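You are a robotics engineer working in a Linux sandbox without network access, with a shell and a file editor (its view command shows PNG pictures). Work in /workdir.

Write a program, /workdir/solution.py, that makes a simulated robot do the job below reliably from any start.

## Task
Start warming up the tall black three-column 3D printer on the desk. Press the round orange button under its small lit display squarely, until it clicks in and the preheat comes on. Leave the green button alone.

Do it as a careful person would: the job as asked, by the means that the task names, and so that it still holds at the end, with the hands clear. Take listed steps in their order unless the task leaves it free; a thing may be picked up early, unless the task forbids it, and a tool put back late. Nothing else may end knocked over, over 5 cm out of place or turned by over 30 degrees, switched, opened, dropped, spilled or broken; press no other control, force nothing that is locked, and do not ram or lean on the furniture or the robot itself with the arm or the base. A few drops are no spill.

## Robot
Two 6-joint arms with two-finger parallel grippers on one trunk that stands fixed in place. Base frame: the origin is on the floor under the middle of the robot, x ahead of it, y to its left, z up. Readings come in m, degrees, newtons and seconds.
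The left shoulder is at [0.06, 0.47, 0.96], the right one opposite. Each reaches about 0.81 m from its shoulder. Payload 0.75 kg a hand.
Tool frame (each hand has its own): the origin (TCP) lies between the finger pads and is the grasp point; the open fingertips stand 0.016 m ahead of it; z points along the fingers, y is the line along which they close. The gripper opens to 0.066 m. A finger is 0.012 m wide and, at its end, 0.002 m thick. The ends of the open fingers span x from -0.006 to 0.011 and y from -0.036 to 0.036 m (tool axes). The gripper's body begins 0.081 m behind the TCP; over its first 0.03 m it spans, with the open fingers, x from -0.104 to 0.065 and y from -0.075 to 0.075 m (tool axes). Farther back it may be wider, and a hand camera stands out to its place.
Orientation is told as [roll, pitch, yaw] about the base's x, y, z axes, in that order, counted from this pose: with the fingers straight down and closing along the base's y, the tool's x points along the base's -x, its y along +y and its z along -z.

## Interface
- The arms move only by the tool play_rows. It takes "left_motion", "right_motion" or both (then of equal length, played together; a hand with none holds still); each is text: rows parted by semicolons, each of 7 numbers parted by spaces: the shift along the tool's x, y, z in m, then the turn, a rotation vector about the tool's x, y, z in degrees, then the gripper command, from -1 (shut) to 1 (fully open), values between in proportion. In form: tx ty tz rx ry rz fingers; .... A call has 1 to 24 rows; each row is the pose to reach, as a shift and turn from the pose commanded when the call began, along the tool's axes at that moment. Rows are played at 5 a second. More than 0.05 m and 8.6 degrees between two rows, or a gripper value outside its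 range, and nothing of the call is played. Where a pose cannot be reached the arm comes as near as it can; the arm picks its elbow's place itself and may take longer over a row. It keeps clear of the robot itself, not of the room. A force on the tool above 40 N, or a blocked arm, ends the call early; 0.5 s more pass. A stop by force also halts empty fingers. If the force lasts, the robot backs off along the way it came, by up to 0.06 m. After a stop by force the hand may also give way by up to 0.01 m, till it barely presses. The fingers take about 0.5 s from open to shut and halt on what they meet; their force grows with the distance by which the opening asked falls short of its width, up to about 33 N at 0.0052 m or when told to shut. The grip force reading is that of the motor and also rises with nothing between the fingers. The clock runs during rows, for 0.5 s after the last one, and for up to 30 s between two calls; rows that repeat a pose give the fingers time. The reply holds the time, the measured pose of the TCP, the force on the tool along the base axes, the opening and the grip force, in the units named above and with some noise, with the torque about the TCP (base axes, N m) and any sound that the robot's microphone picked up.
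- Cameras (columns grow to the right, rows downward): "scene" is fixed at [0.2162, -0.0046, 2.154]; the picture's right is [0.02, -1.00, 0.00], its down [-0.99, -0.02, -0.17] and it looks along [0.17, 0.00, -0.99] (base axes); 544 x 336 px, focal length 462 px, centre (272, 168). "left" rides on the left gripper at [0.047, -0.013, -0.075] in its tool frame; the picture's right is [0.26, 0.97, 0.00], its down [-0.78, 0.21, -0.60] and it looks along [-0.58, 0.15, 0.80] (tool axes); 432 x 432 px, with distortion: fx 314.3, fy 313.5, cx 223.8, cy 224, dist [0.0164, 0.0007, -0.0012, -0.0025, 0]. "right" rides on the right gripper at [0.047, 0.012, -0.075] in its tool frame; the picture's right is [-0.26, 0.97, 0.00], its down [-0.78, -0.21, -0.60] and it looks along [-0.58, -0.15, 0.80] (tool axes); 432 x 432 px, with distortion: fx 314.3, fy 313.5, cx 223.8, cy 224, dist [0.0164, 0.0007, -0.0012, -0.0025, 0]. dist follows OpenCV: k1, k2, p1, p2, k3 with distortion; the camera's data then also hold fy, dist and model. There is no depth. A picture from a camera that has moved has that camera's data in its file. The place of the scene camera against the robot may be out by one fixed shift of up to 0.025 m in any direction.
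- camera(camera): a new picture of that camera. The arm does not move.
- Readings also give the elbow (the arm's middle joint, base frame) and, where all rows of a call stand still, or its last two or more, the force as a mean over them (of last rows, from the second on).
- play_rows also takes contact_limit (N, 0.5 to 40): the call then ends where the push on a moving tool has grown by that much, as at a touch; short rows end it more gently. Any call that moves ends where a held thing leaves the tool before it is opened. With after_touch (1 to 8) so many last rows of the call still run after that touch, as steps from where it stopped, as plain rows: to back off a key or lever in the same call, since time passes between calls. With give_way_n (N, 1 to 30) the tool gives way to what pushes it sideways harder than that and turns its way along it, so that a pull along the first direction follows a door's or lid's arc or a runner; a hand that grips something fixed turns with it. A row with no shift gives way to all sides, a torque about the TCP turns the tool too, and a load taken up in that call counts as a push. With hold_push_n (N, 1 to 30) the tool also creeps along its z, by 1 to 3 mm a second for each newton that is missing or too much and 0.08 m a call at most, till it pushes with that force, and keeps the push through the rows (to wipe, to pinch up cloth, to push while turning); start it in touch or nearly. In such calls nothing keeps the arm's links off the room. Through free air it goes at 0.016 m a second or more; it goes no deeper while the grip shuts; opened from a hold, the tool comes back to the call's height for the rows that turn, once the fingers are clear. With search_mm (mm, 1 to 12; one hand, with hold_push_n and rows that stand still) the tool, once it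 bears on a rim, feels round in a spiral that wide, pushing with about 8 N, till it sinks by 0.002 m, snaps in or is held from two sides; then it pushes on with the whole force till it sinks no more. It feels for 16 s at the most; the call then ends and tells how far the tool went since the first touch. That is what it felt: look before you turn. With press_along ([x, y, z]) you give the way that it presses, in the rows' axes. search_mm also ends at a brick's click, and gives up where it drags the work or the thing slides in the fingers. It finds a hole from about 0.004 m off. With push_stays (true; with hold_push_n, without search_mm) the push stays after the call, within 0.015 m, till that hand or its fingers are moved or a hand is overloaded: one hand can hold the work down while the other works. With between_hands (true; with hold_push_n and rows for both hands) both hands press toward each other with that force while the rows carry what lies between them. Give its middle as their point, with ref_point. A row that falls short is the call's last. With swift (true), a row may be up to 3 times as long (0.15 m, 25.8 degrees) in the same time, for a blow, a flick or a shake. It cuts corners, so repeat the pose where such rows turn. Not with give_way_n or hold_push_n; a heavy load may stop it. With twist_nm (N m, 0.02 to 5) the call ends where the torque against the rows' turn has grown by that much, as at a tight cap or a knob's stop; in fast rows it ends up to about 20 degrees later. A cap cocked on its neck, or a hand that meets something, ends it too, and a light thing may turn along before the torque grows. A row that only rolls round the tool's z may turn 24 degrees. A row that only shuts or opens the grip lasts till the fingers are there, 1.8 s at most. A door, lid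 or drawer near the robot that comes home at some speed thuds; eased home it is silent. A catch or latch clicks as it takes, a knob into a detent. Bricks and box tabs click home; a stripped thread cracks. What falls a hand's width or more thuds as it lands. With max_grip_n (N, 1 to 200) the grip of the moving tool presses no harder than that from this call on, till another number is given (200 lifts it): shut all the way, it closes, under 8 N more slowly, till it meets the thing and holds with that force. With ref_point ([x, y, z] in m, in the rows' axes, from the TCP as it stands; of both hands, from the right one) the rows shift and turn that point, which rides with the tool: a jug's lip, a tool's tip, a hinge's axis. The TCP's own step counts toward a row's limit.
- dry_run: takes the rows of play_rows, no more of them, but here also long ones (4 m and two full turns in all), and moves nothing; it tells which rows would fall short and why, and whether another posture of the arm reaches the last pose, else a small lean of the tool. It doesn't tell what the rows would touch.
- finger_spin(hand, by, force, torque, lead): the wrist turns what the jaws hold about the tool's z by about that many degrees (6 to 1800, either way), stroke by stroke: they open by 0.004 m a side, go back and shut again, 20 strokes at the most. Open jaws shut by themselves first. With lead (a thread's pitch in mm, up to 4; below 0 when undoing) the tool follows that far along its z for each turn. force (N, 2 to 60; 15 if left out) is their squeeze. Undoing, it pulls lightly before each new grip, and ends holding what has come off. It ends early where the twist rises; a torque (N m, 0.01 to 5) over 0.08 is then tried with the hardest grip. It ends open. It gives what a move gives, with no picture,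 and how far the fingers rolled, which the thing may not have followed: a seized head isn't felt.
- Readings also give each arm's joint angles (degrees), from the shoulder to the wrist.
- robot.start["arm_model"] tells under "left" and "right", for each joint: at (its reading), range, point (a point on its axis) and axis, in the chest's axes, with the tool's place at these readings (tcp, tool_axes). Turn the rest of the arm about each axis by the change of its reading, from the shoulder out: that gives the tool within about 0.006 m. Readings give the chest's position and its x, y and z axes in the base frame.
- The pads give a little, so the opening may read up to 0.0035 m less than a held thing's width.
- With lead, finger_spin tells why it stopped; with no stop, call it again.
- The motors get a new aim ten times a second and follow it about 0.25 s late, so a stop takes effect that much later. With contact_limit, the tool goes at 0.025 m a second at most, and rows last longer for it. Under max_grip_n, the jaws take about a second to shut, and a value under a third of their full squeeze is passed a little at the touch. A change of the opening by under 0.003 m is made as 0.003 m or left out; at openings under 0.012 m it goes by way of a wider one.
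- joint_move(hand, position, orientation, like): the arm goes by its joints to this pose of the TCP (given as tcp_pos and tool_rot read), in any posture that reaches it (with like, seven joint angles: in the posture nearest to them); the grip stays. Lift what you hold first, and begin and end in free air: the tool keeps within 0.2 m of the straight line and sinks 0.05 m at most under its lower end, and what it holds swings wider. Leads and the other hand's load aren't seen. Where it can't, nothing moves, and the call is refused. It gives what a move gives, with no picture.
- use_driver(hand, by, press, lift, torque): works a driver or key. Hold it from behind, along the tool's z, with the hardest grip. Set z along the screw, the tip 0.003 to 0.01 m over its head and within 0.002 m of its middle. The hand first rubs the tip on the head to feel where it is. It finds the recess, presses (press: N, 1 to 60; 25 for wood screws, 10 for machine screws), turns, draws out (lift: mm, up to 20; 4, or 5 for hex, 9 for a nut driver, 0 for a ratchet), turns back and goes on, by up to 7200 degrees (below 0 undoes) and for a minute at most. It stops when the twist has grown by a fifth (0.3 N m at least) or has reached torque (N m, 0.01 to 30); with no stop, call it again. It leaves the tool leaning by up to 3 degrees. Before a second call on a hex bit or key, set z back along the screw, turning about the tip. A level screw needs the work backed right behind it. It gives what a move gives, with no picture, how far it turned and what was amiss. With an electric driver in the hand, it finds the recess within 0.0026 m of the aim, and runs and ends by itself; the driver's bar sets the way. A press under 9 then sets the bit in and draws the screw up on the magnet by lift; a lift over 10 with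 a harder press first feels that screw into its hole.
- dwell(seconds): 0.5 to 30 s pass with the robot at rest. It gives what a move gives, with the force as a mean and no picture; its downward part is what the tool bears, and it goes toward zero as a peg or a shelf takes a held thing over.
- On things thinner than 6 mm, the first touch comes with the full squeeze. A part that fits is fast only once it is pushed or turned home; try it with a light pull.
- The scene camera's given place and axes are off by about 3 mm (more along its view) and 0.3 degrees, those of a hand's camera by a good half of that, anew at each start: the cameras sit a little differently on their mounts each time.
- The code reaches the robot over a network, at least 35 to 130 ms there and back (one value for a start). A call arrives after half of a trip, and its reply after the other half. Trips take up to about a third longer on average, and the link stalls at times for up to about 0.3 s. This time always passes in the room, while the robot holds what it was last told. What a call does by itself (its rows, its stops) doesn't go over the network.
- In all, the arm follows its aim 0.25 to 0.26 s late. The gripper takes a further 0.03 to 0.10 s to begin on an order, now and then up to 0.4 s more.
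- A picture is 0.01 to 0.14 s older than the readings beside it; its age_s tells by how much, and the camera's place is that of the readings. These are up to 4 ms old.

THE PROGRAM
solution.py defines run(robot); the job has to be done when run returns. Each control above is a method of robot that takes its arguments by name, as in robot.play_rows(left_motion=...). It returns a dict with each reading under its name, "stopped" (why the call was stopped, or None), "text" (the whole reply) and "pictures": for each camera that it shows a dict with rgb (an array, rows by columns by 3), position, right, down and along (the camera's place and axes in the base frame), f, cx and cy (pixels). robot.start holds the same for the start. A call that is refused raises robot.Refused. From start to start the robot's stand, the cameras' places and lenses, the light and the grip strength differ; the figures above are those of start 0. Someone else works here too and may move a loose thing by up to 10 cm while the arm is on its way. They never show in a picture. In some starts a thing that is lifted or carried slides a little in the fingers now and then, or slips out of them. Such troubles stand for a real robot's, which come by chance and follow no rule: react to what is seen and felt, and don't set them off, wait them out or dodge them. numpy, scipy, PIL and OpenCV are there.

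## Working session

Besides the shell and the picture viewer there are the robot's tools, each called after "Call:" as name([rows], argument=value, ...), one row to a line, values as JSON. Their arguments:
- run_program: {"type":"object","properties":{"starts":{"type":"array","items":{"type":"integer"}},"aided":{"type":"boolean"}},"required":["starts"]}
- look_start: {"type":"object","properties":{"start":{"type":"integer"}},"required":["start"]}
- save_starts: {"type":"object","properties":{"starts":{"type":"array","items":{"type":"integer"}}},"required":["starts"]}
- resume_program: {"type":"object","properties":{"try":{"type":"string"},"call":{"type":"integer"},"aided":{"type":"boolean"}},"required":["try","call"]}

Start 0 reads:
time_s: 0.0
left_tcp_pos: [0.3007, 0.47, 1.1581]
left_tool_rot: [0.1, 0.4, 0.0]
left_wrist_force: [0.4, 0.9, 0.1]
left_torque: [0.0, -0.05, -0.03]
left_finger_gap: 0.0659
left_grasp_force: 0.0
left_joint angles: [0.1, -19.2, 0.0, 90.8, -0.1, 108.9, 0.1]
left_elbow: [0.0179, 0.47, 1.2629]
right_tcp_pos: [0.3005, -0.4704, 1.1582]
right_tool_rot: [-0.1, 0.3, -0.1]
right_wrist_force: [-0.2, -0.3, 0.5]
right_torque: [0.0, 0.02, 0.01]
right_finger_gap: 0.0659
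right_grasp_force: 0.0
right_joint angles: [0.0, -19.3, 0.0, 90.8, -0.1, 108.8, 0.0]
right_elbow: [0.017, -0.47, 1.2629]
chest position: [-0.0001, 0.0, 0.96]
chest axes: [[1.0, 0.0, 0.0], [0.0, 1.0, 0.0], [0.0, 0.0, 1.0]]
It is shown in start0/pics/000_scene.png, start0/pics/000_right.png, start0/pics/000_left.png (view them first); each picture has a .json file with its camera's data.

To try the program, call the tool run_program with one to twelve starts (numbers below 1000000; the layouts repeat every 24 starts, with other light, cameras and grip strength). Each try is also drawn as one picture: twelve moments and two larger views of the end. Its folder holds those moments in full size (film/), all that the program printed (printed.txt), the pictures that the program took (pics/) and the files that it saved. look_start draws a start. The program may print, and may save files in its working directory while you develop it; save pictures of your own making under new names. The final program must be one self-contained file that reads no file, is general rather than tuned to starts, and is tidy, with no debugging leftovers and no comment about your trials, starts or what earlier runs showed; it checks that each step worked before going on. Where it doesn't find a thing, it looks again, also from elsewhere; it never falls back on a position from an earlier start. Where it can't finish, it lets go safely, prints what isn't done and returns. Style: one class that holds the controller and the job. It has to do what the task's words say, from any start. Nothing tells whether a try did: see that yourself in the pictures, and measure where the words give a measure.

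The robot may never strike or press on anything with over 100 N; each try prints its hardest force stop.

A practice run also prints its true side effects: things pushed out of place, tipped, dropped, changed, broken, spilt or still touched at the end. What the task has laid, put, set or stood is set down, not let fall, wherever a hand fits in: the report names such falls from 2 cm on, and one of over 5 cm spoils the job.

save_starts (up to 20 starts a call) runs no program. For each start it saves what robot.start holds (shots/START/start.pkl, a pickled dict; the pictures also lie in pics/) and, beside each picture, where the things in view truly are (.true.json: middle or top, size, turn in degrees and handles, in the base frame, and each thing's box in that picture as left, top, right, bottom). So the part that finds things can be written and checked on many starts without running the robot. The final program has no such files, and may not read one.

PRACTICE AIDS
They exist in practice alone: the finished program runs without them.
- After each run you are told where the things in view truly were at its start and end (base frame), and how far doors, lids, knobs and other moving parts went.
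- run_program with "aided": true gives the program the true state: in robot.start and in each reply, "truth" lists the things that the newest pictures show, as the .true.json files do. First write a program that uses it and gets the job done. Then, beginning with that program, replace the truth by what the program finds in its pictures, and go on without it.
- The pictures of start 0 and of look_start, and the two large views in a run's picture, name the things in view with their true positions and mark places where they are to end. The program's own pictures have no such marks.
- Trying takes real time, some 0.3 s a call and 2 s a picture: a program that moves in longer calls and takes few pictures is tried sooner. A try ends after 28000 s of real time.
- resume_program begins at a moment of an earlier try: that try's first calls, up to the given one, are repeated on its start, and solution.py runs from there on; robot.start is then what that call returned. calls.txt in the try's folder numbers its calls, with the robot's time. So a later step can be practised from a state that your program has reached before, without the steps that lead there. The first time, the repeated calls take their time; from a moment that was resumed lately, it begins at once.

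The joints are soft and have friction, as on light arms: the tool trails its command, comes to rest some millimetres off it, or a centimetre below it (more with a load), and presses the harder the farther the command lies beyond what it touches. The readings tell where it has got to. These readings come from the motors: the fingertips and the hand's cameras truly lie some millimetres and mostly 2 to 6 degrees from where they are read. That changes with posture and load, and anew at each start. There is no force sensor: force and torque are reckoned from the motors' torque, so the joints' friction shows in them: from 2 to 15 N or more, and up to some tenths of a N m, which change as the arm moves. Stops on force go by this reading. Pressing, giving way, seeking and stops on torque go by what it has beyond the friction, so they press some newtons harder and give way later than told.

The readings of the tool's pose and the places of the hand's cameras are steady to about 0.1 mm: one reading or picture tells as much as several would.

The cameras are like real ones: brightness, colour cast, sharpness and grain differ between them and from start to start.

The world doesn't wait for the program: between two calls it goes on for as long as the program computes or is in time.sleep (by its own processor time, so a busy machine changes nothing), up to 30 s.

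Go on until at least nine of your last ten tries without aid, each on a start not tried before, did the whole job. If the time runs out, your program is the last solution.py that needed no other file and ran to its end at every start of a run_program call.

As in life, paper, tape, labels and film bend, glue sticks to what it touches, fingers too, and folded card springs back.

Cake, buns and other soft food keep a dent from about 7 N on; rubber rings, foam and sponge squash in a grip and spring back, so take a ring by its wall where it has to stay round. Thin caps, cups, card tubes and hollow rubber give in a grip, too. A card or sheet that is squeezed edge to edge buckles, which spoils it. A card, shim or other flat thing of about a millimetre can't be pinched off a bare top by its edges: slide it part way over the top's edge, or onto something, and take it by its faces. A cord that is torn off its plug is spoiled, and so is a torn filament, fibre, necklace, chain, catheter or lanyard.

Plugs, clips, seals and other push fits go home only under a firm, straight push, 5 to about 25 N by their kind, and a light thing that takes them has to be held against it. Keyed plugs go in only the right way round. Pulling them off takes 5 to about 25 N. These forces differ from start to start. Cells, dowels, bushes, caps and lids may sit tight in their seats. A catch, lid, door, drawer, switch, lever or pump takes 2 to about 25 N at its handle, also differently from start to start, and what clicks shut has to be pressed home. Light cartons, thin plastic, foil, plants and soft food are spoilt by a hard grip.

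```bash
cd /workdir; ls -laR . | head -60; cat start0/pics/*.json
```

```text
.:
total 16
drwxr-xr-x  4 agent agent 4096 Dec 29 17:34 .
drwxr-xr-x 22 root  root  4096 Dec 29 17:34 ..
drwxr-xr-x  2 agent agent 4096 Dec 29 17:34 pics
drwxr-xr-x  3 agent agent 4096 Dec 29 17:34 start0

./pics:
total 8
drwxr-xr-x 2 agent agent 4096 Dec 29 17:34 .
drwxr-xr-x 4 agent agent 4096 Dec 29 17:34 ..

./start0:
total 12
drwxr-xr-x 3 agent agent 4096 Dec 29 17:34 .
drwxr-xr-x 4 agent agent 4096 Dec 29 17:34 ..
drwxr-xr-x 2 agent agent 4096 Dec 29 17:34 pics

./start0/pics:
total 796
drwxr-xr-x 2 agent agent   4096 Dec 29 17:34 .
drwxr-xr-x 3 agent agent   4096 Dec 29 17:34 ..
-rw-r--r-- 1 agent agent    276 Jan  1  1970 000_left.json
-rw-r--r-- 1 agent agent 267612 Jan  1  1970 000_left.png
-rw-r--r-- 1 agent agent    280 Jan  1  1970 000_right.json
-rw-r--r-- 1 agent agent 252760 Jan  1  1970 000_right.png
-rw-r--r-- 1 agent agent    197 Jan  1  1970 000_scene.json
-rw-r--r-- 1 agent agent 269263 Jan  1  1970 000_scene.png
{"position": [0.2535, 0.4575, 1.2333], "right": [-0.2556, 0.9668, 0.0046], "down": [0.7806, 0.2036, 0.5909], "along": [0.5704, 0.1546, -0.8067], "f": 314.3, "cx": 223.8, "cy": 224.0, "fy": 313.5, "dist": [0.0164, 0.0007, -0.0012, -0.0025, 0], "model": "radial", "age_s": 0.13}{"position": [0.2535, -0.4576, 1.2336], "right": [0.2588, 0.9659, -0.0018], "down": [0.7787, -0.2075, 0.5921], "along": [0.5715, -0.1546, -0.8059], "f": 314.3, "cx": 223.8, "cy": 224.0, "fy": 313.5, "dist": [0.0164, 0.0007, -0.0012, -0.0025, 0], "model": "radial", "age_s": 0.123}{"position": [0.2162, -0.0046, 2.154], "right": [0.0221, -0.9998, 0.0], "down": [-0.9852, -0.0218, -0.1699], "along": [0.1698, 0.0038, -0.9855], "f": 461.6, "cx": 272.0, "cy": 168.0, "age_s": 0.11}
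```

View /workdir/start0/pics/000_scene.png

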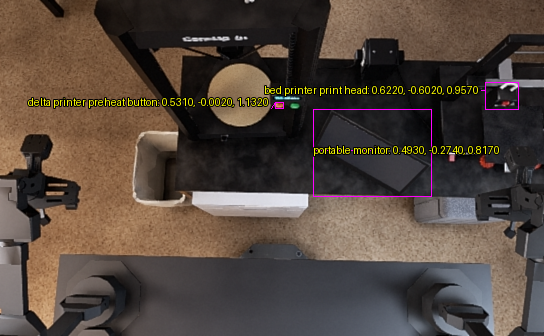

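View /workdir/start0/pics/000_right.png

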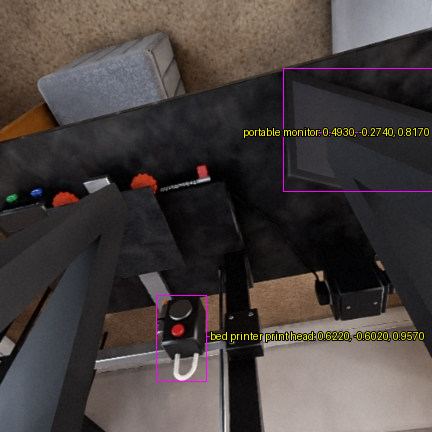

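View /workdir/start0/pics/000_left.png

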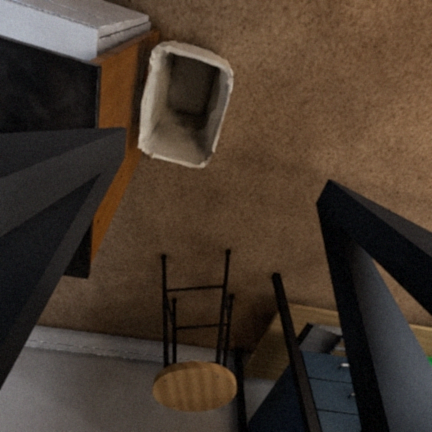

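Call:
save_starts(starts=[0,1,2,3,4,5,6,7,8,9,10,11])

```text
shots/0: start.pkl, pics/000_scene.true.json, pics/000_right.true.json, pics/000_left.true.json
shots/1: start.pkl, pics/000_scene.true.json, pics/000_right.true.json, pics/000_left.true.json
shots/2: start.pkl, pics/000_scene.true.json, pics/000_right.true.json, pics/000_left.true.json
shots/3: start.pkl, pics/000_scene.true.json, pics/000_right.true.json, pics/000_left.true.json
shots/4: start.pkl, pics/000_scene.true.json, pics/000_right.true.json, pics/000_left.true.json
shots/5: start.pkl, pics/000_scene.true.json, pics/000_right.true.json, pics/000_left.true.json
shots/6: start.pkl, pics/000_scene.true.json, pics/000_right.true.json, pics/000_left.true.json
shots/7: start.pkl, pics/000_scene.true.json, pics/000_right.true.json, pics/000_left.true.json
shots/8: start.pkl, pics/000_scene.true.json, pics/000_right.true.json, pics/000_left.true.json
shots/9: start.pkl, pics/000_scene.true.json, pics/000_right.true.json, pics/000_left.true.json
shots/10: start.pkl, pics/000_scene.true.json, pics/000_right.true.json, pics/000_left.true.json
shots/11: start.pkl, pics/000_scene.true.json, pics/000_right.true.json, pics/000_left.true.json
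```

Call:
look_start(start=1)

```text
time_s: 0.0
left_tcp_pos: [0.3003, 0.4706, 1.1587]
left_tool_rot: [0.0, 0.3, 0.0]
left_wrist_force: [0.2, -0.9, -0.9]
left_torque: [0.0, 0.04, 0.01]
left_finger_gap: 0.0659
left_grasp_force: 0.0
left_joint angles: [-0.1, -19.3, 0.0, 90.8, 0.0, 108.9, -0.2]
left_elbow: [0.0169, 0.4702, 1.263]
right_tcp_pos: [0.3002, -0.4698, 1.1585]
right_tool_rot: [0.1, 0.3, 0.0]
right_wrist_force: [-0.4, -0.6, -0.6]
right_torque: [-0.02, -0.07, 0.03]
right_finger_gap: 0.0659
right_grasp_force: 0.1
right_joint angles: [0.0, -19.3, 0.0, 90.8, 0.1, 108.9, -0.1]
right_elbow: [0.017, -0.47, 1.263]
chest position: [-0.0, 0.0002, 0.9601]
chest axes: [[1.0, 0.0, 0.0], [0.0, 1.0, 0.0], [0.0, 0.0, 1.0]]
pictures: runs/002_start1/pics/000_scene.png, runs/002_start1/pics/000_right.png, runs/002_start1/pics/000_left.png
```

```bash
cd /workdir; ls -R shots/0; for i in 0 1; do cat shots/$i/pics/000_scene.true.json; echo; done; python3 -c "
import pickle,json
for i in range(12):
    t=json.load(open(f'shots/{i}/pics/000_scene.true.json'))
    print(i, [x for x in (t if isinstance(t,list) else t.get('things',t)) if 'button' in str(x)])
s=pickle.load(open('shots/0/start.pkl','rb'))
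for k,v in s.items():
    if k=='pictures':
        for c,p in v.items(): print(c,{a:(b if a!='rgb' else b.shape) for a,b in p.items()})
    else: print(k,repr(v))
"; nproc; python3 -V; python3 -c "import cv2,scipy;print(cv2.__version__,scipy.__version__)"
```

```text
shots/0:
pics
start.pkl

shots/0/pics:
000_left.json
000_left.png
000_left.true.json
000_right.json
000_right.png
000_right.true.json
000_scene.json
000_scene.png
000_scene.true.json
{"time_s": 0.0, "things": [{"name": "delta printer preheat button", "centre": [0.531, -0.002, 1.132], "handles": [[0.528, -0.002, 1.132]], "moves": "slides", "axis": [1.0, 0.0, 0.0], "now": -0.0, "shut_open": [0.0, 0.003], "box": [275, 102, 283, 108]}, {"name": "bed printer print head", "centre": [0.622, -0.602, 0.957], "moves": "slides", "axis": [0.0, -1.0, 0.0], "now": 0.0, "shut_open": [0.0, 0.22], "box": [485, 82, 518, 109]}, {"name": "portable monitor", "centre": [0.493, -0.274, 0.817], "size": [0.31, 0.106, 0.194], "yaw": -119.0, "tilt": 1, "foot_top_z": [0.719, 0.914], "box": [313, 109, 431, 196]}]}
{"time_s": 0.0, "things": [{"name": "delta printer preheat button", "centre": [0.481, 0.048, 1.132], "handles": [[0.478, 0.048, 1.132]], "moves": "slides", "axis": [1.0, 0.0, 0.0], "now": -0.0, "shut_open": [0.0, 0.003], "box": [281, 112, 287, 119]}, {"name": "bed printer print head", "centre": [0.572, -0.552, 0.957], "moves": "slides", "axis": [0.0, -1.0, 0.0], "now": 0.0, "shut_open": [0.0, 0.22], "box": [485, 279, 529, 329]}, {"name": "bed printer gantry", "centre": [0.604, -0.635, 0.965], "moves": "slides", "axis": [0.0, 0.0, -1.0], "now": 0.0, "shut_open": [0.0, 0.1], "box": [463, 251, 544, 320]}, {"name": "bed printer left levelling wheel", "centre": [0.432, -0.59, 0.774], "handles": [[0.438, -0.6, 0.774]], "moves": "turns",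 "axis": [0.0, 0.0, 1.0], "pivot": [0.432, -0.59, 0.775], "now": 120.0, "shut_open": [0.0, 240.0]}, {"name": "bed printer power switch", "centre": [0.448, -0.495, 0.742], "handles": [[0.442, -0.495, 0.739]], "moves": "turns", "axis": [0.0, 1.0, 0.0], "pivot": [0.46, -0.495, 0.747], "now": -24.0, "shut_open": [-24.0, 24.0]}, {"name": "delta printer", "centre": [0.659, 0.16, 1.166], "size": [0.348, 0.383, 0.892], "yaw": -180.0, "tilt": 0, "foot_top_z": [0.72, 1.612], "box": [213, 0, 359, 228]}]}
0 [{'name': 'delta printer preheat button', 'centre': [0.531, -0.002, 1.132], 'handles': [[0.528, -0.002, 1.132]], 'moves': 'slides', 'axis': [1.0, 0.0, 0.0], 'now': -0.0, 'shut_open': [0.0, 0.003], 'box': [275, 102, 283, 108]}]
1 [{'name': 'delta printer preheat button', 'centre': [0.481, 0.048, 1.132], 'handles': [[0.478, 0.048, 1.132]], 'moves': 'slides', 'axis': [1.0, 0.0, 0.0], 'now': -0.0, 'shut_open': [0.0, 0.003], 'box': [281, 112, 287, 119]}]
2 [{'name': 'delta printer preheat button', 'centre': [0.481, -0.002, 1.132], 'handles': [[0.478, -0.002, 1.132]], 'moves': 'slides', 'axis': [1.0, 0.0, 0.0], 'now': -0.0, 'shut_open': [0.0, 0.003], 'box': [256, 118, 264, 125]}]
3 [{'name': 'delta printer preheat button', 'centre': [0.531, -0.002, 1.132], 'handles': [[0.528, -0.002, 1.132]], 'moves': 'slides', 'axis': [1.0, 0.0, 0.0], 'now': -0.0, 'shut_open': [0.0, 0.003], 'box': [232, 134, 239, 141]}]
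4 [{'name': 'delta printer preheat button', 'centre': [0.481, 0.048, 1.132], 'handles': [[0.478, 0.048, 1.132]], 'moves': 'slides', 'axis': [1.0, 0.0, 0.0], 'now': -0.0, 'shut_open': [0.0, 0.003], 'box': [227, 112, 234, 119]}]
5 [{'name': 'delta printer preheat button', 'centre': [0.481, -0.002, 1.132], 'handles': [[0.478, -0.002, 1.132]], 'moves': 'slides', 'axis': [1.0, 0.0, 0.0], 'now': -0.0, 'shut_open': [0.0, 0.003], 'box': [240, 101, 248, 107]}]
6 [{'name': 'delta printer preheat button', 'centre': [0.531, -0.002, 1.132], 'handles': [[0.528, -0.002, 1.132]], 'moves': 'slides', 'axis': [1.0, 0.0, 0.0], 'now': -0.0, 'shut_open': [0.0, 0.003], 'box': [288, 115, 296, 122]}]
7 [{'name': 'delta printer preheat button', 'centre': [0.481, 0.048, 1.132], 'handles': [[0.478, 0.048, 1.132]], 'moves': 'slides', 'axis': [1.0, 0.0, 0.0], 'now': -0.0, 'shut_open': [0.0, 0.003], 'box': [253, 125, 261, 132]}]
8 [{'name': 'delta printer preheat button', 'centre': [0.481, -0.002, 1.132], 'handles': [[0.478, -0.002, 1.132]], 'moves': 'slides', 'axis': [1.0, 0.0, 0.0], 'now': -0.0, 'shut_open': [0.0, 0.003], 'box': [284, 120, 292, 127]}]
9 [{'name': 'delta printer preheat button', 'centre': [0.531, -0.002, 1.132], 'handles': [[0.528, -0.002, 1.132]], 'moves': 'slides', 'axis': [1.0, 0.0, 0.0], 'now': -0.0, 'shut_open': [0.0, 0.003], 'box': [163, 118, 171, 125]}]
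10 [{'name': 'delta printer preheat button', 'centre': [0.481, 0.048, 1.132], 'handles': [[0.478, 0.048, 1.132]], 'moves': 'slides', 'axis': [1.0, 0.0, 0.0], 'now': -0.0, 'shut_open': [0.0, 0.003], 'box': [242, 131, 249, 137]}]
11 [{'name': 'delta printer preheat button', 'centre': [0.481, -0.002, 1.132], 'handles': [[0.478, -0.002, 1.132]], 'moves': 'slides', 'axis': [1.0, 0.0, 0.0], 'now': -0.0, 'shut_open': [0.0, 0.003], 'box': [305, 117, 313, 124]}]
stopped None
text 'time_s: 0.0\nleft_tcp_pos: [0.3007, 0.47, 1.1581]\nleft_tool_rot: [0.1, 0.4, 0.0]\nleft_wrist_force: [0.4, 0.9, 0.1]\nleft_torque: [0.0, -0.05, -0.03]\nleft_finger_gap: 0.0659\nleft_grasp_force: 0.0\nleft_joint angles: [0.1, -19.2, 0.0, 90.8, -0.1, 108.9, 0.1]\nleft_elbow: [0.0179, 0.47, 1.2629]\nright_tcp_pos: [0.3005, -0.4704, 1.1582]\nright_tool_rot: [-0.1, 0.3, -0.1]\nright_wrist_force: [-0.2, -0.3, 0.5]\nright_torque: [0.0, 0.02, 0.01]\nright_finger_gap: 0.0659\nright_grasp_force: 0.0\nright_joint angles: [0.0, -19.3, 0.0, 90.8, -0.1, 108.8, 0.0]\nright_elbow: [0.017, -0.47, 1.2629]\nchest position: [-0.0001, 0.0, 0.96]\nchest axes: [[1.0, 0.0, 0.0], [0.0, 1.0, 0.0], [0.0, 0.0, 1.0]]'
time_s 0.0
left_tcp_pos [0.3007, 0.47, 1.1581]
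left_tool_rot [0.1, 0.4, 0.0]
left_wrist_force [0.4, 0.9, 0.1]
left_torque [0.0, -0.05, -0.03]
left_finger_gap 0.0659
left_grasp_force 0.0
left_joint angles [0.1, -19.2, 0.0, 90.8, -0.1, 108.9, 0.1]
left_elbow [0.0179, 0.47, 1.2629]
right_tcp_pos [0.3005, -0.4704, 1.1582]
right_tool_rot [-0.1, 0.3, -0.1]
right_wrist_force [-0.2, -0.3, 0.5]
right_torque [0.0, 0.02, 0.01]
right_finger_gap 0.0659
right_grasp_force 0.0
right_joint angles [0.0, -19.3, 0.0, 90.8, -0.1, 108.8, 0.0]
right_elbow [0.017, -0.47, 1.2629]
chest position [-0.0001, 0.0, 0.96]
chest axes [[1.0, 0.0, 0.0], [0.0, 1.0, 0.0], [0.0, 0.0, 1.0]]
scene {'position': array([ 0.2162, -0.0046,  2.154 ]), 'right': array([ 0.0221, -0.9998,  0.    ]), 'down': array([-0.9852, -0.0218, -0.1699]), 'along': array([ 0.1698,  0.0038, -0.9855]), 'f': 461.6, 'cx': 272.0, 'cy': 168.0, 'age_s': 0.11, 'rgb': (336, 544, 3)}
right {'position': array([ 0.2535, -0.4576,  1.2336]), 'right': array([ 0.2588,  0.9659, -0.0018]), 'down': array([ 0.7787, -0.2075,  0.5921]), 'along': array([ 0.5715, -0.1546, -0.8059]), 'f': 314.3, 'cx': 223.8, 'cy': 224.0, 'fy': 313.5, 'dist': array([ 0.0164,  0.0007, -0.0012, -0.0025,  0.    ]), 'model': 'radial', 'age_s': 0.123, 'rgb': (432, 432, 3)}
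left {'position': array([0.2535, 0.4575, 1.2333]), 'right': array([-0.2556,  0.9668,  0.0046]), 'down': array([0.7806, 0.2036, 0.5909]), 'along': array([ 0.5704,  0.1546, -0.8067]), 'f': 314.3, 'cx': 223.8, 'cy': 224.0, 'fy': 313.5, 'dist': array([ 0.0164,  0.0007, -0.0012, -0.0025,  0.    ]), 'model': 'radial', 'age_s': 0.13, 'rgb': (432, 432, 3)}
arm_model {'left': {'at': [0.13, -19.21, 0.0, 90.77, -0.14, 108.91, 0.07], 'range': [[-175.0, 175.0], [-104.0, 70.0], [0.0, 0.0], [2.0, 178.0], [-175.0, 175.0], [-105.0, 126.0], [-175.0, 175.0]], 'point': [[0.06, 0.47, -0.0481], [0.06, 0.47, 0.0], [0.06, 0.47, 0.0], [0.0175, 0.4701, 0.3029], [0.2073, 0.4697, 0.3661], [0.3021, 0.4694, 0.3978], [0.3013, 0.4697, 0.293]], 'axis': [[0.0, 0.0, -1.0], [0.0023, 1.0, 0.0], [0.0, 0.0, 0.0], [0.0023, 1.0, 0.0], [-0.9487, 0.0022, -0.3163], [0.0015, 1.0, 0.0022], [0.0082, -0.0023, 1.0]], 'slides': [False, False, False, False, False, False, False], 'tcp': [0.3006, 0.4699, 0.198], 'tool_axes': [[-1.0, -0.0004, 0.0074], [-0.0004, 1.0, 0.0023], [-0.0074, 0.0023, -1.0]]}, 'right': {'at': [-0.04, -19.28, 0.0, 90.79, -0.05, 108.83, 0.02], 'range': [[-175.0, 175.0], [-104.0, 70.0], [0.0, 0.0], [2.0, 178.0], [-175.0, 175.0], [-105.0, 126.0], [-175.0, 175.0]], 'point': [[0.06, -0.47, -0.048], [0.06, -0.47, 0.0], [0.06, -0.47, 0.0], [0.0172, -0.47, 0.3028], [0.2068, -0.4701, 0.3663], [0.3017, -0.4702, 0.398], [0.301, -0.4703, 0.2932]], 'axis': [[0.0, 0.0, 1.0], [0.0007, 1.0, 0.0], [0.0, 0.0, 0.0], [0.0007, 1.0, 0.0], [0.9484, -0.0007, 0.3172], [0.001, 1.0, -0.0009], [-0.006, -0.0009, -1.0]], 'slides': [False, False, False, False, False, False, False], 'tcp': [0.3006, -0.4704, 0.1982], 'tool_axes': [[-1.0, 0.0022, 0.0052], [0.0022, 1.0, -0.0009], [-0.0052, -0.0009, -1.0]]}}
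2
Python 3.13.15
4.12.0 1.16.1
```

View /workdir/runs/002_start1/pics/000_scene.png

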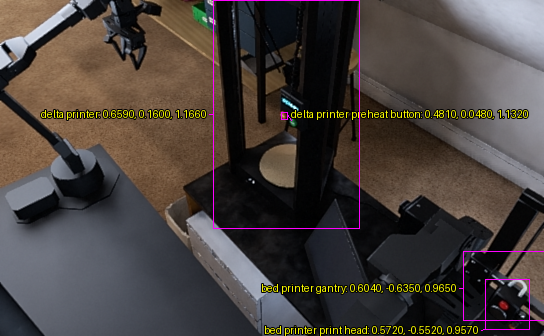

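```bash
cd /workdir; cat > mont.py <<'E'
import pickle,json,sys,numpy as np,cv2
ids=[int(a) for a in sys.argv[1:]]
ims=[];cr=[]
for i in ids:
    s=pickle.load(open(f'shots/{i}/start.pkl','rb'))
    p=s['pictures']['scene']
    t=json.load(open(f'shots/{i}/pics/000_scene.true.json'))['things']
    b=[x for x in t if 'preheat' in x['name']]
    print(i,p['position'],p['along'],p['f'],p['rgb'].shape,b[0]['centre'] if b else None,b[0]['axis'] if b else None, s['left_tcp_pos'],s['right_tcp_pos'],s['chest position'])
    im=p['rgb'][:,:,::-1].copy()
    if b and 'box' in b[0]:
        x0,y0,x1,y1=b[0]['box'];cx=(x0+x1)//2;cy=(y0+y1)//2
        pad=cv2.copyMakeBorder(im,40,40,40,40,0)
        c=cv2.resize(pad[cy+10:cy+70,cx+10:cx+70],None,fx=6,fy=6,interpolation=cv2.INTER_NEAREST)
    else: c=np.zeros((360,360,3),np.uint8)
    cv2.putText(c,str(i),(5,20),0,.7,(0,255,255),2);cr.append(c)
    im=cv2.resize(im,(544,336));cv2.putText(im,str(i),(5,20),0,.7,(0,255,255),2);ims.append(im)
def grid(l,n):
    while len(l)%n:l.append(np.zeros_like(l[0]))
    return np.vstack([np.hstack(l[k:k+n]) for k in range(0,len(l),n)])
cv2.imwrite('pics/m.png',grid(ims,3));cv2.imwrite('pics/c.png',grid(cr,4))
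E
python3 mont.py 0 1 2 3 4 5 6 7 8 9 10 11
```

```text
0 [ 0.2162 -0.0046  2.154 ] [ 0.1698  0.0038 -0.9855] 461.6 (336, 544, 3) [0.531, -0.002, 1.132] [1.0, 0.0, 0.0] [0.3007, 0.47, 1.1581] [0.3005, -0.4704, 1.1582] [-0.0001, 0.0, 0.96]
1 [-0.0903 -0.5867  1.8068] [ 0.4573  0.5417 -0.7053] 439.6 (336, 544, 3) [0.481, 0.048, 1.132] [1.0, 0.0, 0.0] [0.3003, 0.4706, 1.1587] [0.3002, -0.4698, 1.1585] [-0.0, 0.0002, 0.9601]
2 [0.02   0.1035 2.1004] [ 0.3283 -0.0995 -0.9393] 461.6 (336, 544, 3) [0.481, -0.002, 1.132] [1.0, 0.0, 0.0] [0.3001, 0.4705, 1.1581] [0.3005, -0.4698, 1.1587] [0.0001, 0.0, 0.9601]
3 [0.1253 0.1342 2.1249] [ 0.2804 -0.1633 -0.9459] 461.6 (336, 544, 3) [0.531, -0.002, 1.132] [1.0, 0.0, 0.0] [0.3004, 0.4702, 1.1583] [0.3004, -0.4703, 1.1587] [0.0002, -0.0001, 0.96]
4 [0.1781 0.1062 2.1438] [ 0.1591 -0.0873 -0.9834] 461.6 (336, 544, 3) [0.481, 0.048, 1.132] [1.0, 0.0, 0.0] [0.3005, 0.4705, 1.1577] [0.3004, -0.4696, 1.1581] [0.0001, 0.0001, 0.9599]
5 [0.1883 0.0362 2.1532] [ 0.1444 -0.0443 -0.9885] 461.6 (336, 544, 3) [0.481, -0.002, 1.132] [1.0, 0.0, 0.0] [0.3006, 0.47, 1.1582] [0.3002, -0.4703, 1.1589] [0.0001, 0.0002, 0.96]
6 [ 0.1638 -0.0678  2.139 ] [ 0.2343  0.0797 -0.9689] 461.6 (336, 544, 3) [0.531, -0.002, 1.132] [1.0, 0.0, 0.0] [0.3007, 0.4705, 1.1581] [0.3006, -0.4702, 1.1586] [0.0001, 0.0, 0.9599]
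7 [0.0378 0.062  2.1129] [ 0.3286 -0.0342 -0.9438] 461.6 (336, 544, 3) [0.481, 0.048, 1.132] [1.0, 0.0, 0.0] [0.3005, 0.4698, 1.1576] [0.3, -0.4702, 1.1584] [-0.0, 0.0001, 0.9601]
8 [ 0.0326 -0.1005  2.1067] [ 0.3139  0.0945 -0.9447] 461.6 (336, 544, 3) [0.481, -0.002, 1.132] [1.0, 0.0, 0.0] [0.3004, 0.4696, 1.1578] [0.3009, -0.4706, 1.1586] [0.0002, -0.0, 0.9599]
9 [ 0.0544 -0.0615  2.1091] [ 0.2875 -0.1218 -0.95  ] 461.6 (336, 544, 3) [0.531, -0.002, 1.132] [1.0, 0.0, 0.0] [0.2999, 0.4697, 1.158] [0.3004, -0.4704, 1.1585] [-0.0, -0.0002, 0.9601]
10 [-0.0153 -0.0118  2.095 ] [ 0.3933  0.0103 -0.9194] 461.6 (336, 544, 3) [0.481, 0.048, 1.132] [1.0, 0.0, 0.0] [0.3004, 0.47, 1.1583] [0.3003, -0.4699, 1.1587] [0.0, 0.0, 0.9601]
11 [ 0.1755 -0.0661  2.1491] [ 0.1607  0.0772 -0.984 ] 461.6 (336, 544, 3) [0.481, -0.002, 1.132] [1.0, 0.0, 0.0] [0.3006, 0.4699, 1.1579] [0.3005, -0.47, 1.1588] [-0.0, -0.0002, 0.9598]
```

View /workdir/pics/m.png

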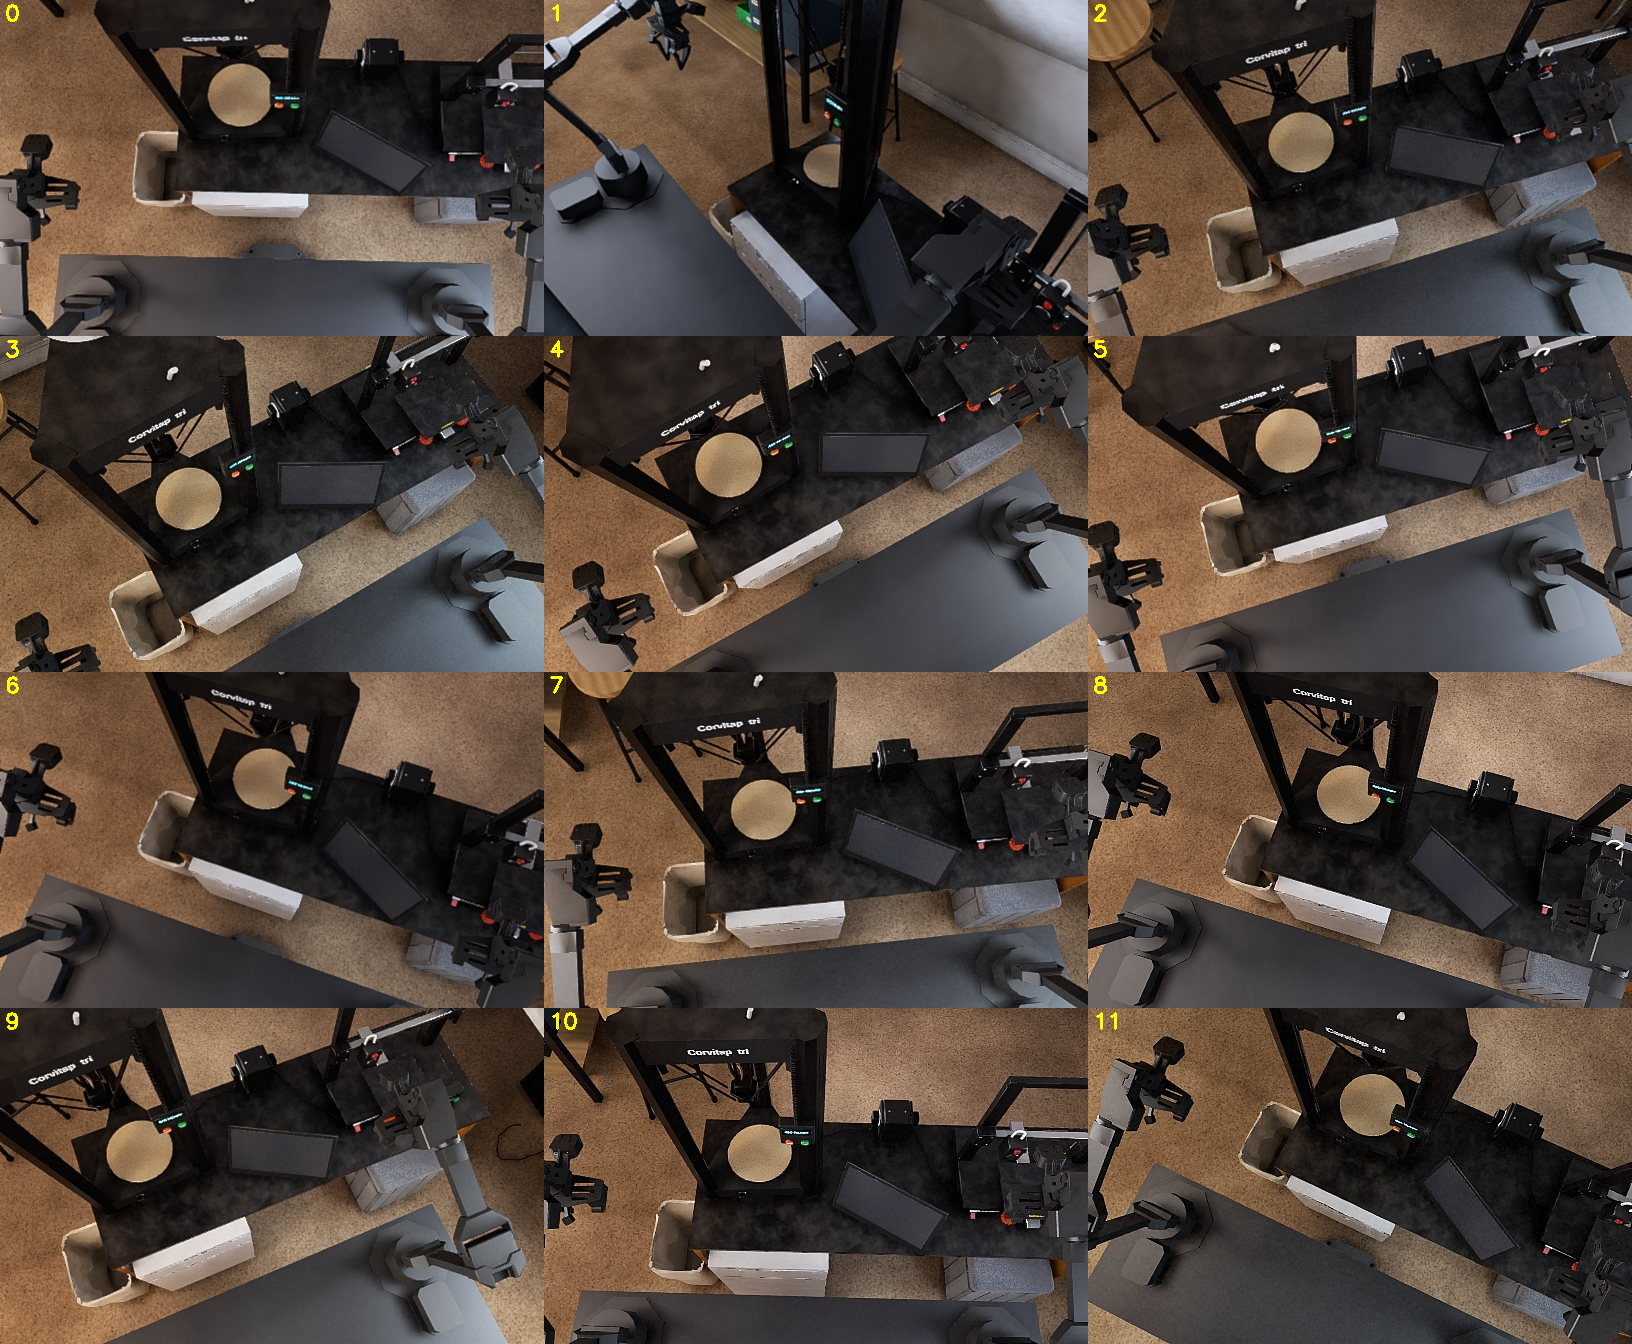

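View /workdir/pics/c.png

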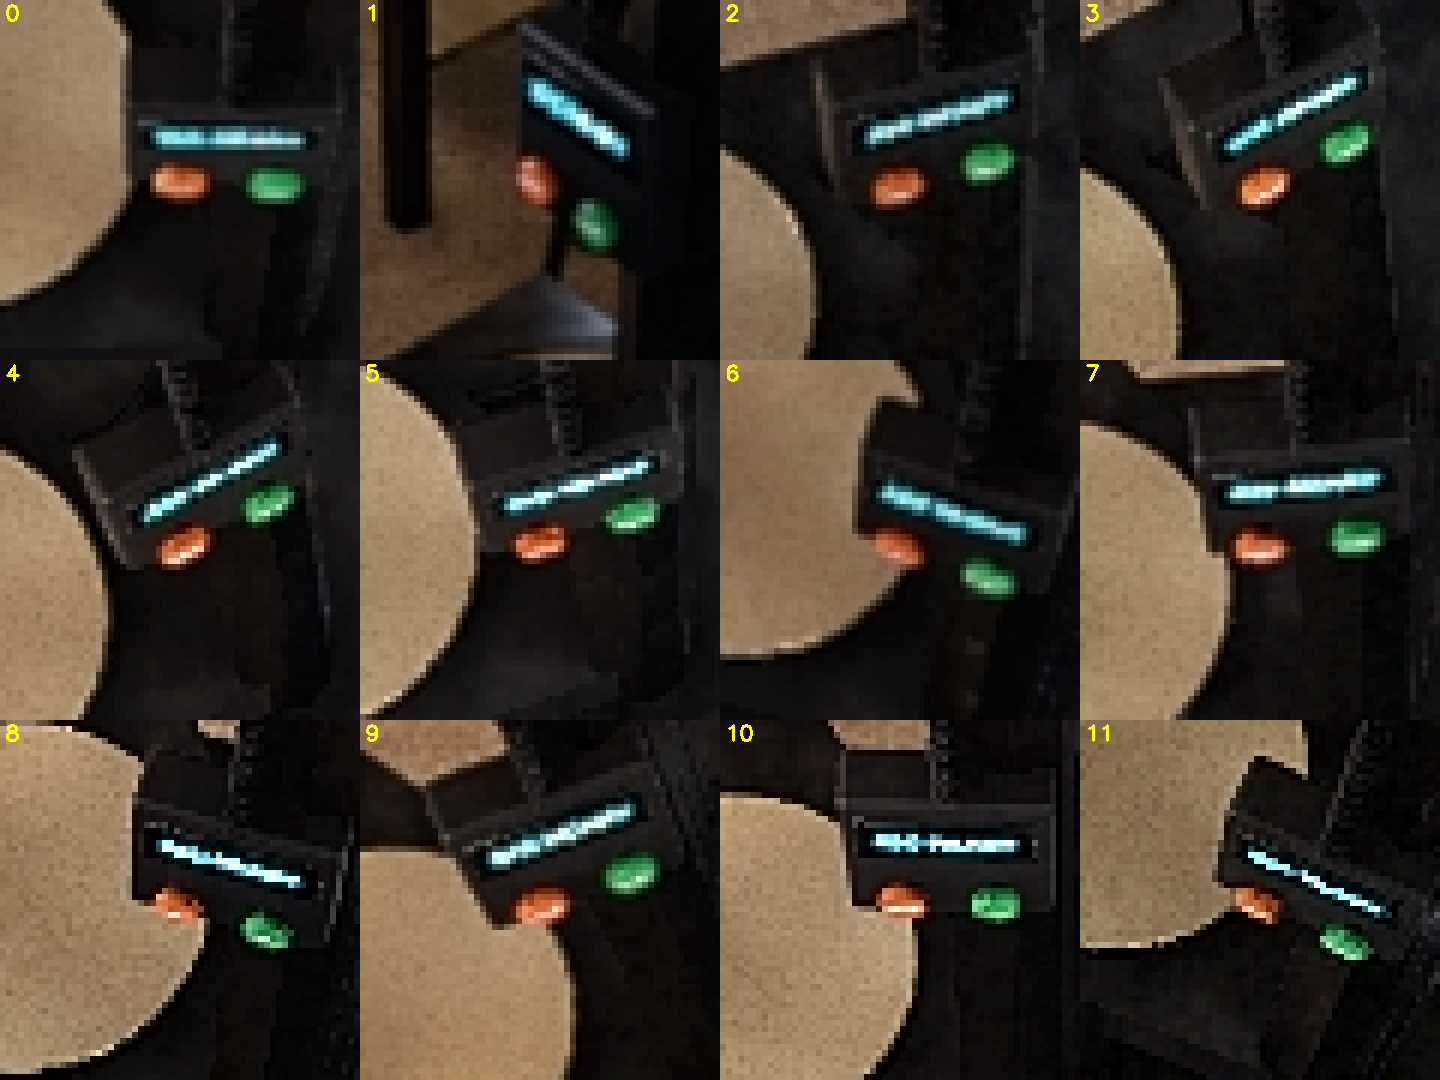

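```bash
cd /workdir; cat > solution.py <<'E'
import numpy as np, pickle
from scipy.spatial.transform import Rotation as Rot
R0=np.diag([-1.,1,-1])
def rot(rpy): return Rot.from_euler('xyz',rpy,degrees=True).as_matrix()@R0
def run(robot):
    log=[]
    def rec(tag,r):
        log.append((tag,r)); print('--',tag); print(r['text']); print(list(r.get('pictures',{}) or {}), [t for t in r.get('truth',[]) if 'button' in str(t)])
        pickle.dump(log,open('log.pkl','wb'))
        return r
    s=robot.start
    tr=s['truth']; print(tr)
    b=np.array([t for t in (tr if isinstance(tr,list) else tr['things']) if 'preheat' in t['name']][0]['handles'][0])
    P=np.array(s['left_tcp_pos']);R=rot(s['left_tool_rot'])
    def rows(P1,R1,g,n=None):
        d=R.T@(P1-P); w=Rot.from_matrix(R.T@R1).as_rotvec(degrees=True)
        n=n or max(1,int(np.ceil(max(np.linalg.norm(d)/.035,np.linalg.norm(w)/6))))
        return '; '.join(' '.join('%.5f'%v for v in [*(d*k/n),*(w*k/n),g]) for k in range(1,n+1))
    def go(P1,R1,g,tag,n=None,**kw):
        nonlocal P,R
        m=rows(P1,R1,g,n)
        print(robot.dry_run(left_motion=m)['text'])
        r=rec(tag,robot.play_rows(left_motion=m,**kw)); P,R=P1,R1
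        print('cmd',P)
        return r
    RF=rot([0,-90,0]); print(RF)
    go(np.array([b[0]-.18,b[1],b[2]]),RF,1,'far')
    go(b-[.12,0,0],RF,1,'mid')
    go(b-[.07,0,0],RF,1,'near')
    go(b-[.07,0,0],RF,-1,'shut',n=4)
    go(b-[.045,0,0],RF,-1,'nearer')
    rec('scene',robot.camera(camera='scene'))
    rec('dwell',robot.dwell(seconds=1))
    rec('left',robot.camera(camera='left'))
E
```

```text
(no output)
```

Call:
run_program(starts=[0], aided=true)

```text
start 0: the program ran to its end; ended at 11 s after 13 calls; force stops 0; side effects: none; picture: runs/003_start0/film.png
truly, at the start (base frame, m): delta printer preheat button middle [0.531, -0.002, 1.132], slid to -0.0 (shut 0.0, open 0.003); bed printer print head middle [0.622, -0.602, 0.957], slid to 0.0 (shut 0.0, open 0.22); portable monitor middle [0.493, -0.274, 0.817], turned -119.0 degrees
truly, at the end (base frame, m): delta printer preheat button middle [0.531, -0.002, 1.132], slid to -0.0 (shut 0.0, open 0.003); delta printer print button middle [0.531, -0.038, 1.132], slid to -0.0 (shut 0.0, open 0.003); delta printer middle [0.709, 0.11, 1.166], turned -180.0 degrees; delta printer print head middle [0.676, 0.118, 1.236], slid to 0.0001 (shut 0.0, open 0.297); bed printer print head middle [0.622, -0.602, 0.957], slid to 0.0 (shut 0.0, open 0.22); delta printer power switch middle [0.54, 0.164, 0.755], turned to 24.0 degrees (shut -24.0, open 24.0); portable monitor middle [0.493, -0.274, 0.817], turned -119.0 degrees
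truly, parts that move: delta printer preheat button slides from 0 (shut) to 3 (open) mm: -0 at the start, -0 to -0 on the way, -0 at the end; bed printer print head slides from 0 (shut) to 220 (open) mm: 0 at the start, 0 to 0 on the way, 0 at the end; delta printer print button slides from 0 (shut) to 3 (open) mm: -0 at the start, -0 to -0 on the way, -0 at the end; delta printer print head slides from 0 (shut) to 297 (open) mm: 0.1 at the start, 0.1 to 0.1 on the way, 0.1 at the end; delta printer power switch turns from -24 (shut) to 24 (open) degrees: 24 at the start, 24 to 24 on the way, 24 at the end
]
chest axes: [[1.0, 0.0, 0.0], [0.0, 1.0, 0.0], [0.0, 0.0, 1.0]]
[] [{'name': 'delta printer preheat button', 'centre': [0.531, -0.002, 1.132], 'handles': [[0.528, -0.002, 1.132]], 'moves': 'slides', 'axis': [1.0, 0.0, 0.0], 'now': -0.0, 'shut_open': [0.0, 0.003]}, {'name': 'delta printer print button', 'centre': [0.531, -0.038, 1.132], 'handles': [[0.528, -0.038, 1.132]], 'moves': 'slides', 'axis': [1.0, 0.0, 0.0], 'now': -0.0, 'shut_open': [0.0, 0.003]}]
cmd [ 0.483 -0.002  1.132]
-- scene
taken
['scene'] [{'name': 'delta printer preheat button', 'centre': [0.531, -0.002, 1.132], 'handles': [[0.528, -0.002, 1.132]], 'moves': 'slides', 'axis': [1.0, 0.0, 0.0], 'now': -0.0, 'shut_open': [0.0, 0.003]}, {'name': 'delta printer print button', 'centre': [0.531, -0.038, 1.132], 'handles': [[0.528, -0.038, 1.132]], 'moves': 'slides', 'axis': [1.0, 0.0, 0.0], 'now': -0.0, 'shut_open': [0.0, 0.003]}]
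-- dwell
time_s: 10.9
left_tcp_pos: [0.4822, -0.0036, 1.1264]
left_tool_rot: [84.4, -89.1, -84.3]
left_wrist_force: [-7.4, 14.7, -1.4]
left_mean force: [-8.83, 15.57, -1.28]
left_torque: [-0.02, 0.1, 0.36]
left_finger_gap: 0.0
left_grasp_force: 25.7
left_joint angles: [64.9, 36.5, 0.0, 61.0, -93.3, 65.2, 97.2]
left_elbow: [0.1558, 0.2649, 1.1659]
right_tcp_pos: [0.3003, -0.4704, 1.1582]
right_tool_rot: [0.0, 0.4, -0.1]
right_wrist_force: [0.2, 0.0, -1.3]
right_mean force: [-0.13, 0.27, -0.69]
right_torque: [-0.03, -0.14, 0.03]
right_finger_gap: 0.0659
right_grasp_force: 0.1
right_joint angles: [-0.1, -19.3, 0.0, 90.8, -0.1, 108.9, 0.0]
right_elbow: [0.017, -0.47, 1.2629]
chest position: [-0.0001, 0.0, 0.96]
chest axes: [[1.0, 0.0, 0.0], [0.0, 1.0, 0.0], [0.0, 0.0, 1.0]]
[] [{'name': 'delta printer preheat button', 'centre': [0.531, -0.002, 1.132], 'handles': [[0.528, -0.002, 1.132]], 'moves': 'slides', 'axis': [1.0, 0.0, 0.0], 'now': -0.0, 'shut_open': [0.0, 0.003]}, {'name': 'delta printer print button', 'centre': [0.531, -0.038, 1.132], 'handles': [[0.528, -0.038, 1.132]], 'moves': 'slides', 'axis': [1.0, 0.0, 0.0], 'now': -0.0, 'shut_open': [0.0, 0.003]}]
-- left
taken
['left'] [{'name': 'delta printer preheat button', 'centre': [0.531, -0.002, 1.132], 'handles': [[0.528, -0.002, 1.132]], 'moves': 'slides', 'axis': [1.0, 0.0, 0.0], 'now': -0.0, 'shut_open': [0.0, 0.003]}, {'name': 'delta printer print button', 'centre': [0.531, -0.038, 1.132], 'handles': [[0.528, -0.038, 1.132]], 'moves': 'slides', 'axis': [1.0, 0.0, 0.0], 'now': -0.0, 'shut_open': [0.0, 0.003]}]
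```

```bash
cd /workdir/runs/003_start0; ls -R . | head -50; cat calls.txt | cut -c1-200; grep -v -E "^right|^chest|^\[" printed.txt | cut -c1-400
```

```text
.:
calls.txt
film
film.png
log.pkl
pics
printed.txt
solution.py

./film:
00_0s.png
01_0s.png
02_5s.png
03_5s.png
04_5s.png
05_5s.png
06_9s.png
07_9s.png
08_9s.png
09_9s.png
10_11s.png
11_11s.png

./pics:
000_left.json
000_left.png
000_right.json
000_right.png
000_scene.json
000_scene.png
012_scene.json
012_scene.png
014_left.json
014_left.png
1 0.1 s dry_run
2 3.9 s play_rows
3 4.0 s dry_run
4 5.0 s play_rows
5 5.2 s dry_run
6 6.3 s play_rows
7 6.4 s dry_run
8 8.2 s play_rows
9 8.3 s dry_run
10 9.2 s play_rows
11 9.3 s camera
12 10.9 s dwell
13 11.0 s camera
 [ 0.00000000e+00  1.00000000e+00  0.00000000e+00]
 [-1.00000000e+00  0.00000000e+00 -2.22044605e-16]]
every row is in reach
-- far
time_s: 3.9
left_tcp_pos: [0.3489, 0.0004, 1.1263]
left_tool_rot: [64.1, -88.8, -64.1]
left_wrist_force: [-2.7, 16.3, -2.1]
left_torque: [-0.01, 0.25, -0.33]
left_finger_gap: 0.0659
left_grasp_force: 0.0
left_joint angles: [79.2, 26.5, 0.0, 77.8, -92.1, 79.4, 103.3]
left_elbow: [0.095, 0.286, 1.2019]
left joints allow a turn about the tool's z of: [270.0, -70.0]
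cmd [ 0.348 -0.002  1.132]
every row is in reach
-- mid
time_s: 5.0
left_tcp_pos: [0.4068, -0.0013, 1.1271]
left_tool_rot: [80.1, -89.2, -79.7]
left_wrist_force: [-5.7, 16.9, -1.8]
left_torque: [-0.06, 0.14, 0.36]
left_finger_gap: 0.0659
left_grasp_force: 0.0
left_joint angles: [72.7, 30.0, 0.0, 72.0, -93.4, 73.4, 101.6]
left_elbow: [0.12, 0.2769, 1.1901]
left joints allow a turn about the tool's z of: [270.0, -70.0]
cmd [ 0.408 -0.002  1.132]
every row is in reach
-- near
time_s: 6.3
left_tcp_pos: [0.4563, -0.0031, 1.1266]
left_tool_rot: [84.7, -89.2, -84.4]
left_wrist_force: [-9.6, 18.1, -2.7]
left_torque: [-0.02, -0.05, 0.36]
left_finger_gap: 0.0659
left_grasp_force: 0.0
left_joint angles: [67.5, 34.0, 0.0, 65.3, -93.7, 68.1, 99.2]
left_elbow: [0.1432, 0.2689, 1.1751]
left joints allow a turn about the tool's z of: [270.0, -70.0]
cmd [ 0.458 -0.002  1.132]
every row is in reach
-- shut
time_s: 8.2
left_tcp_pos: [0.4574, -0.0036, 1.127]
left_tool_rot: [81.5, -89.0, -81.3]
left_wrist_force: [-8.6, 16.7, -2.3]
left_mean force: [-8.63, 17.76, -2.88]
left_torque: [0.08, -0.2, 0.25]
left_finger_gap: 0.0
left_grasp_force: 25.7
left_joint angles: [67.4, 34.1, 0.0, 64.9, -93.5, 67.9, 98.7]
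left_elbow: [0.1439, 0.269, 1.1751]
left joints allow a turn about the tool's z of: [270.0, -70.0]
cmd [ 0.458 -0.002  1.132]
every row is in reach
-- nearer
time_s: 9.2
left_tcp_pos: [0.4814, -0.0033, 1.1266]
left_tool_rot: [78.5, -89.0, -78.3]
left_wrist_force: [-9.4, 18.5, -2.8]
left_torque: [0.01, 0.04, 0.36]
left_finger_gap: 0.0
left_grasp_force: 25.6
left_joint angles: [64.9, 36.4, 0.0, 61.1, -93.2, 65.4, 97.1]
left_elbow: [0.1558, 0.2649, 1.1659]
left joints allow a turn about the tool's z of: [270.0, -70.0]
cmd [ 0.483 -0.002  1.132]
-- scene
taken
-- dwell
time_s: 10.9
left_tcp_pos: [0.4822, -0.0036, 1.1264]
left_tool_rot: [84.4, -89.1, -84.3]
left_wrist_force: [-7.4, 14.7, -1.4]
left_mean force: [-8.83, 15.57, -1.28]
left_torque: [-0.02, 0.1, 0.36]
left_finger_gap: 0.0
left_grasp_force: 25.7
left_joint angles: [64.9, 36.5, 0.0, 61.0, -93.3, 65.2, 97.2]
left_elbow: [0.1558, 0.2649, 1.1659]
-- left
taken
```

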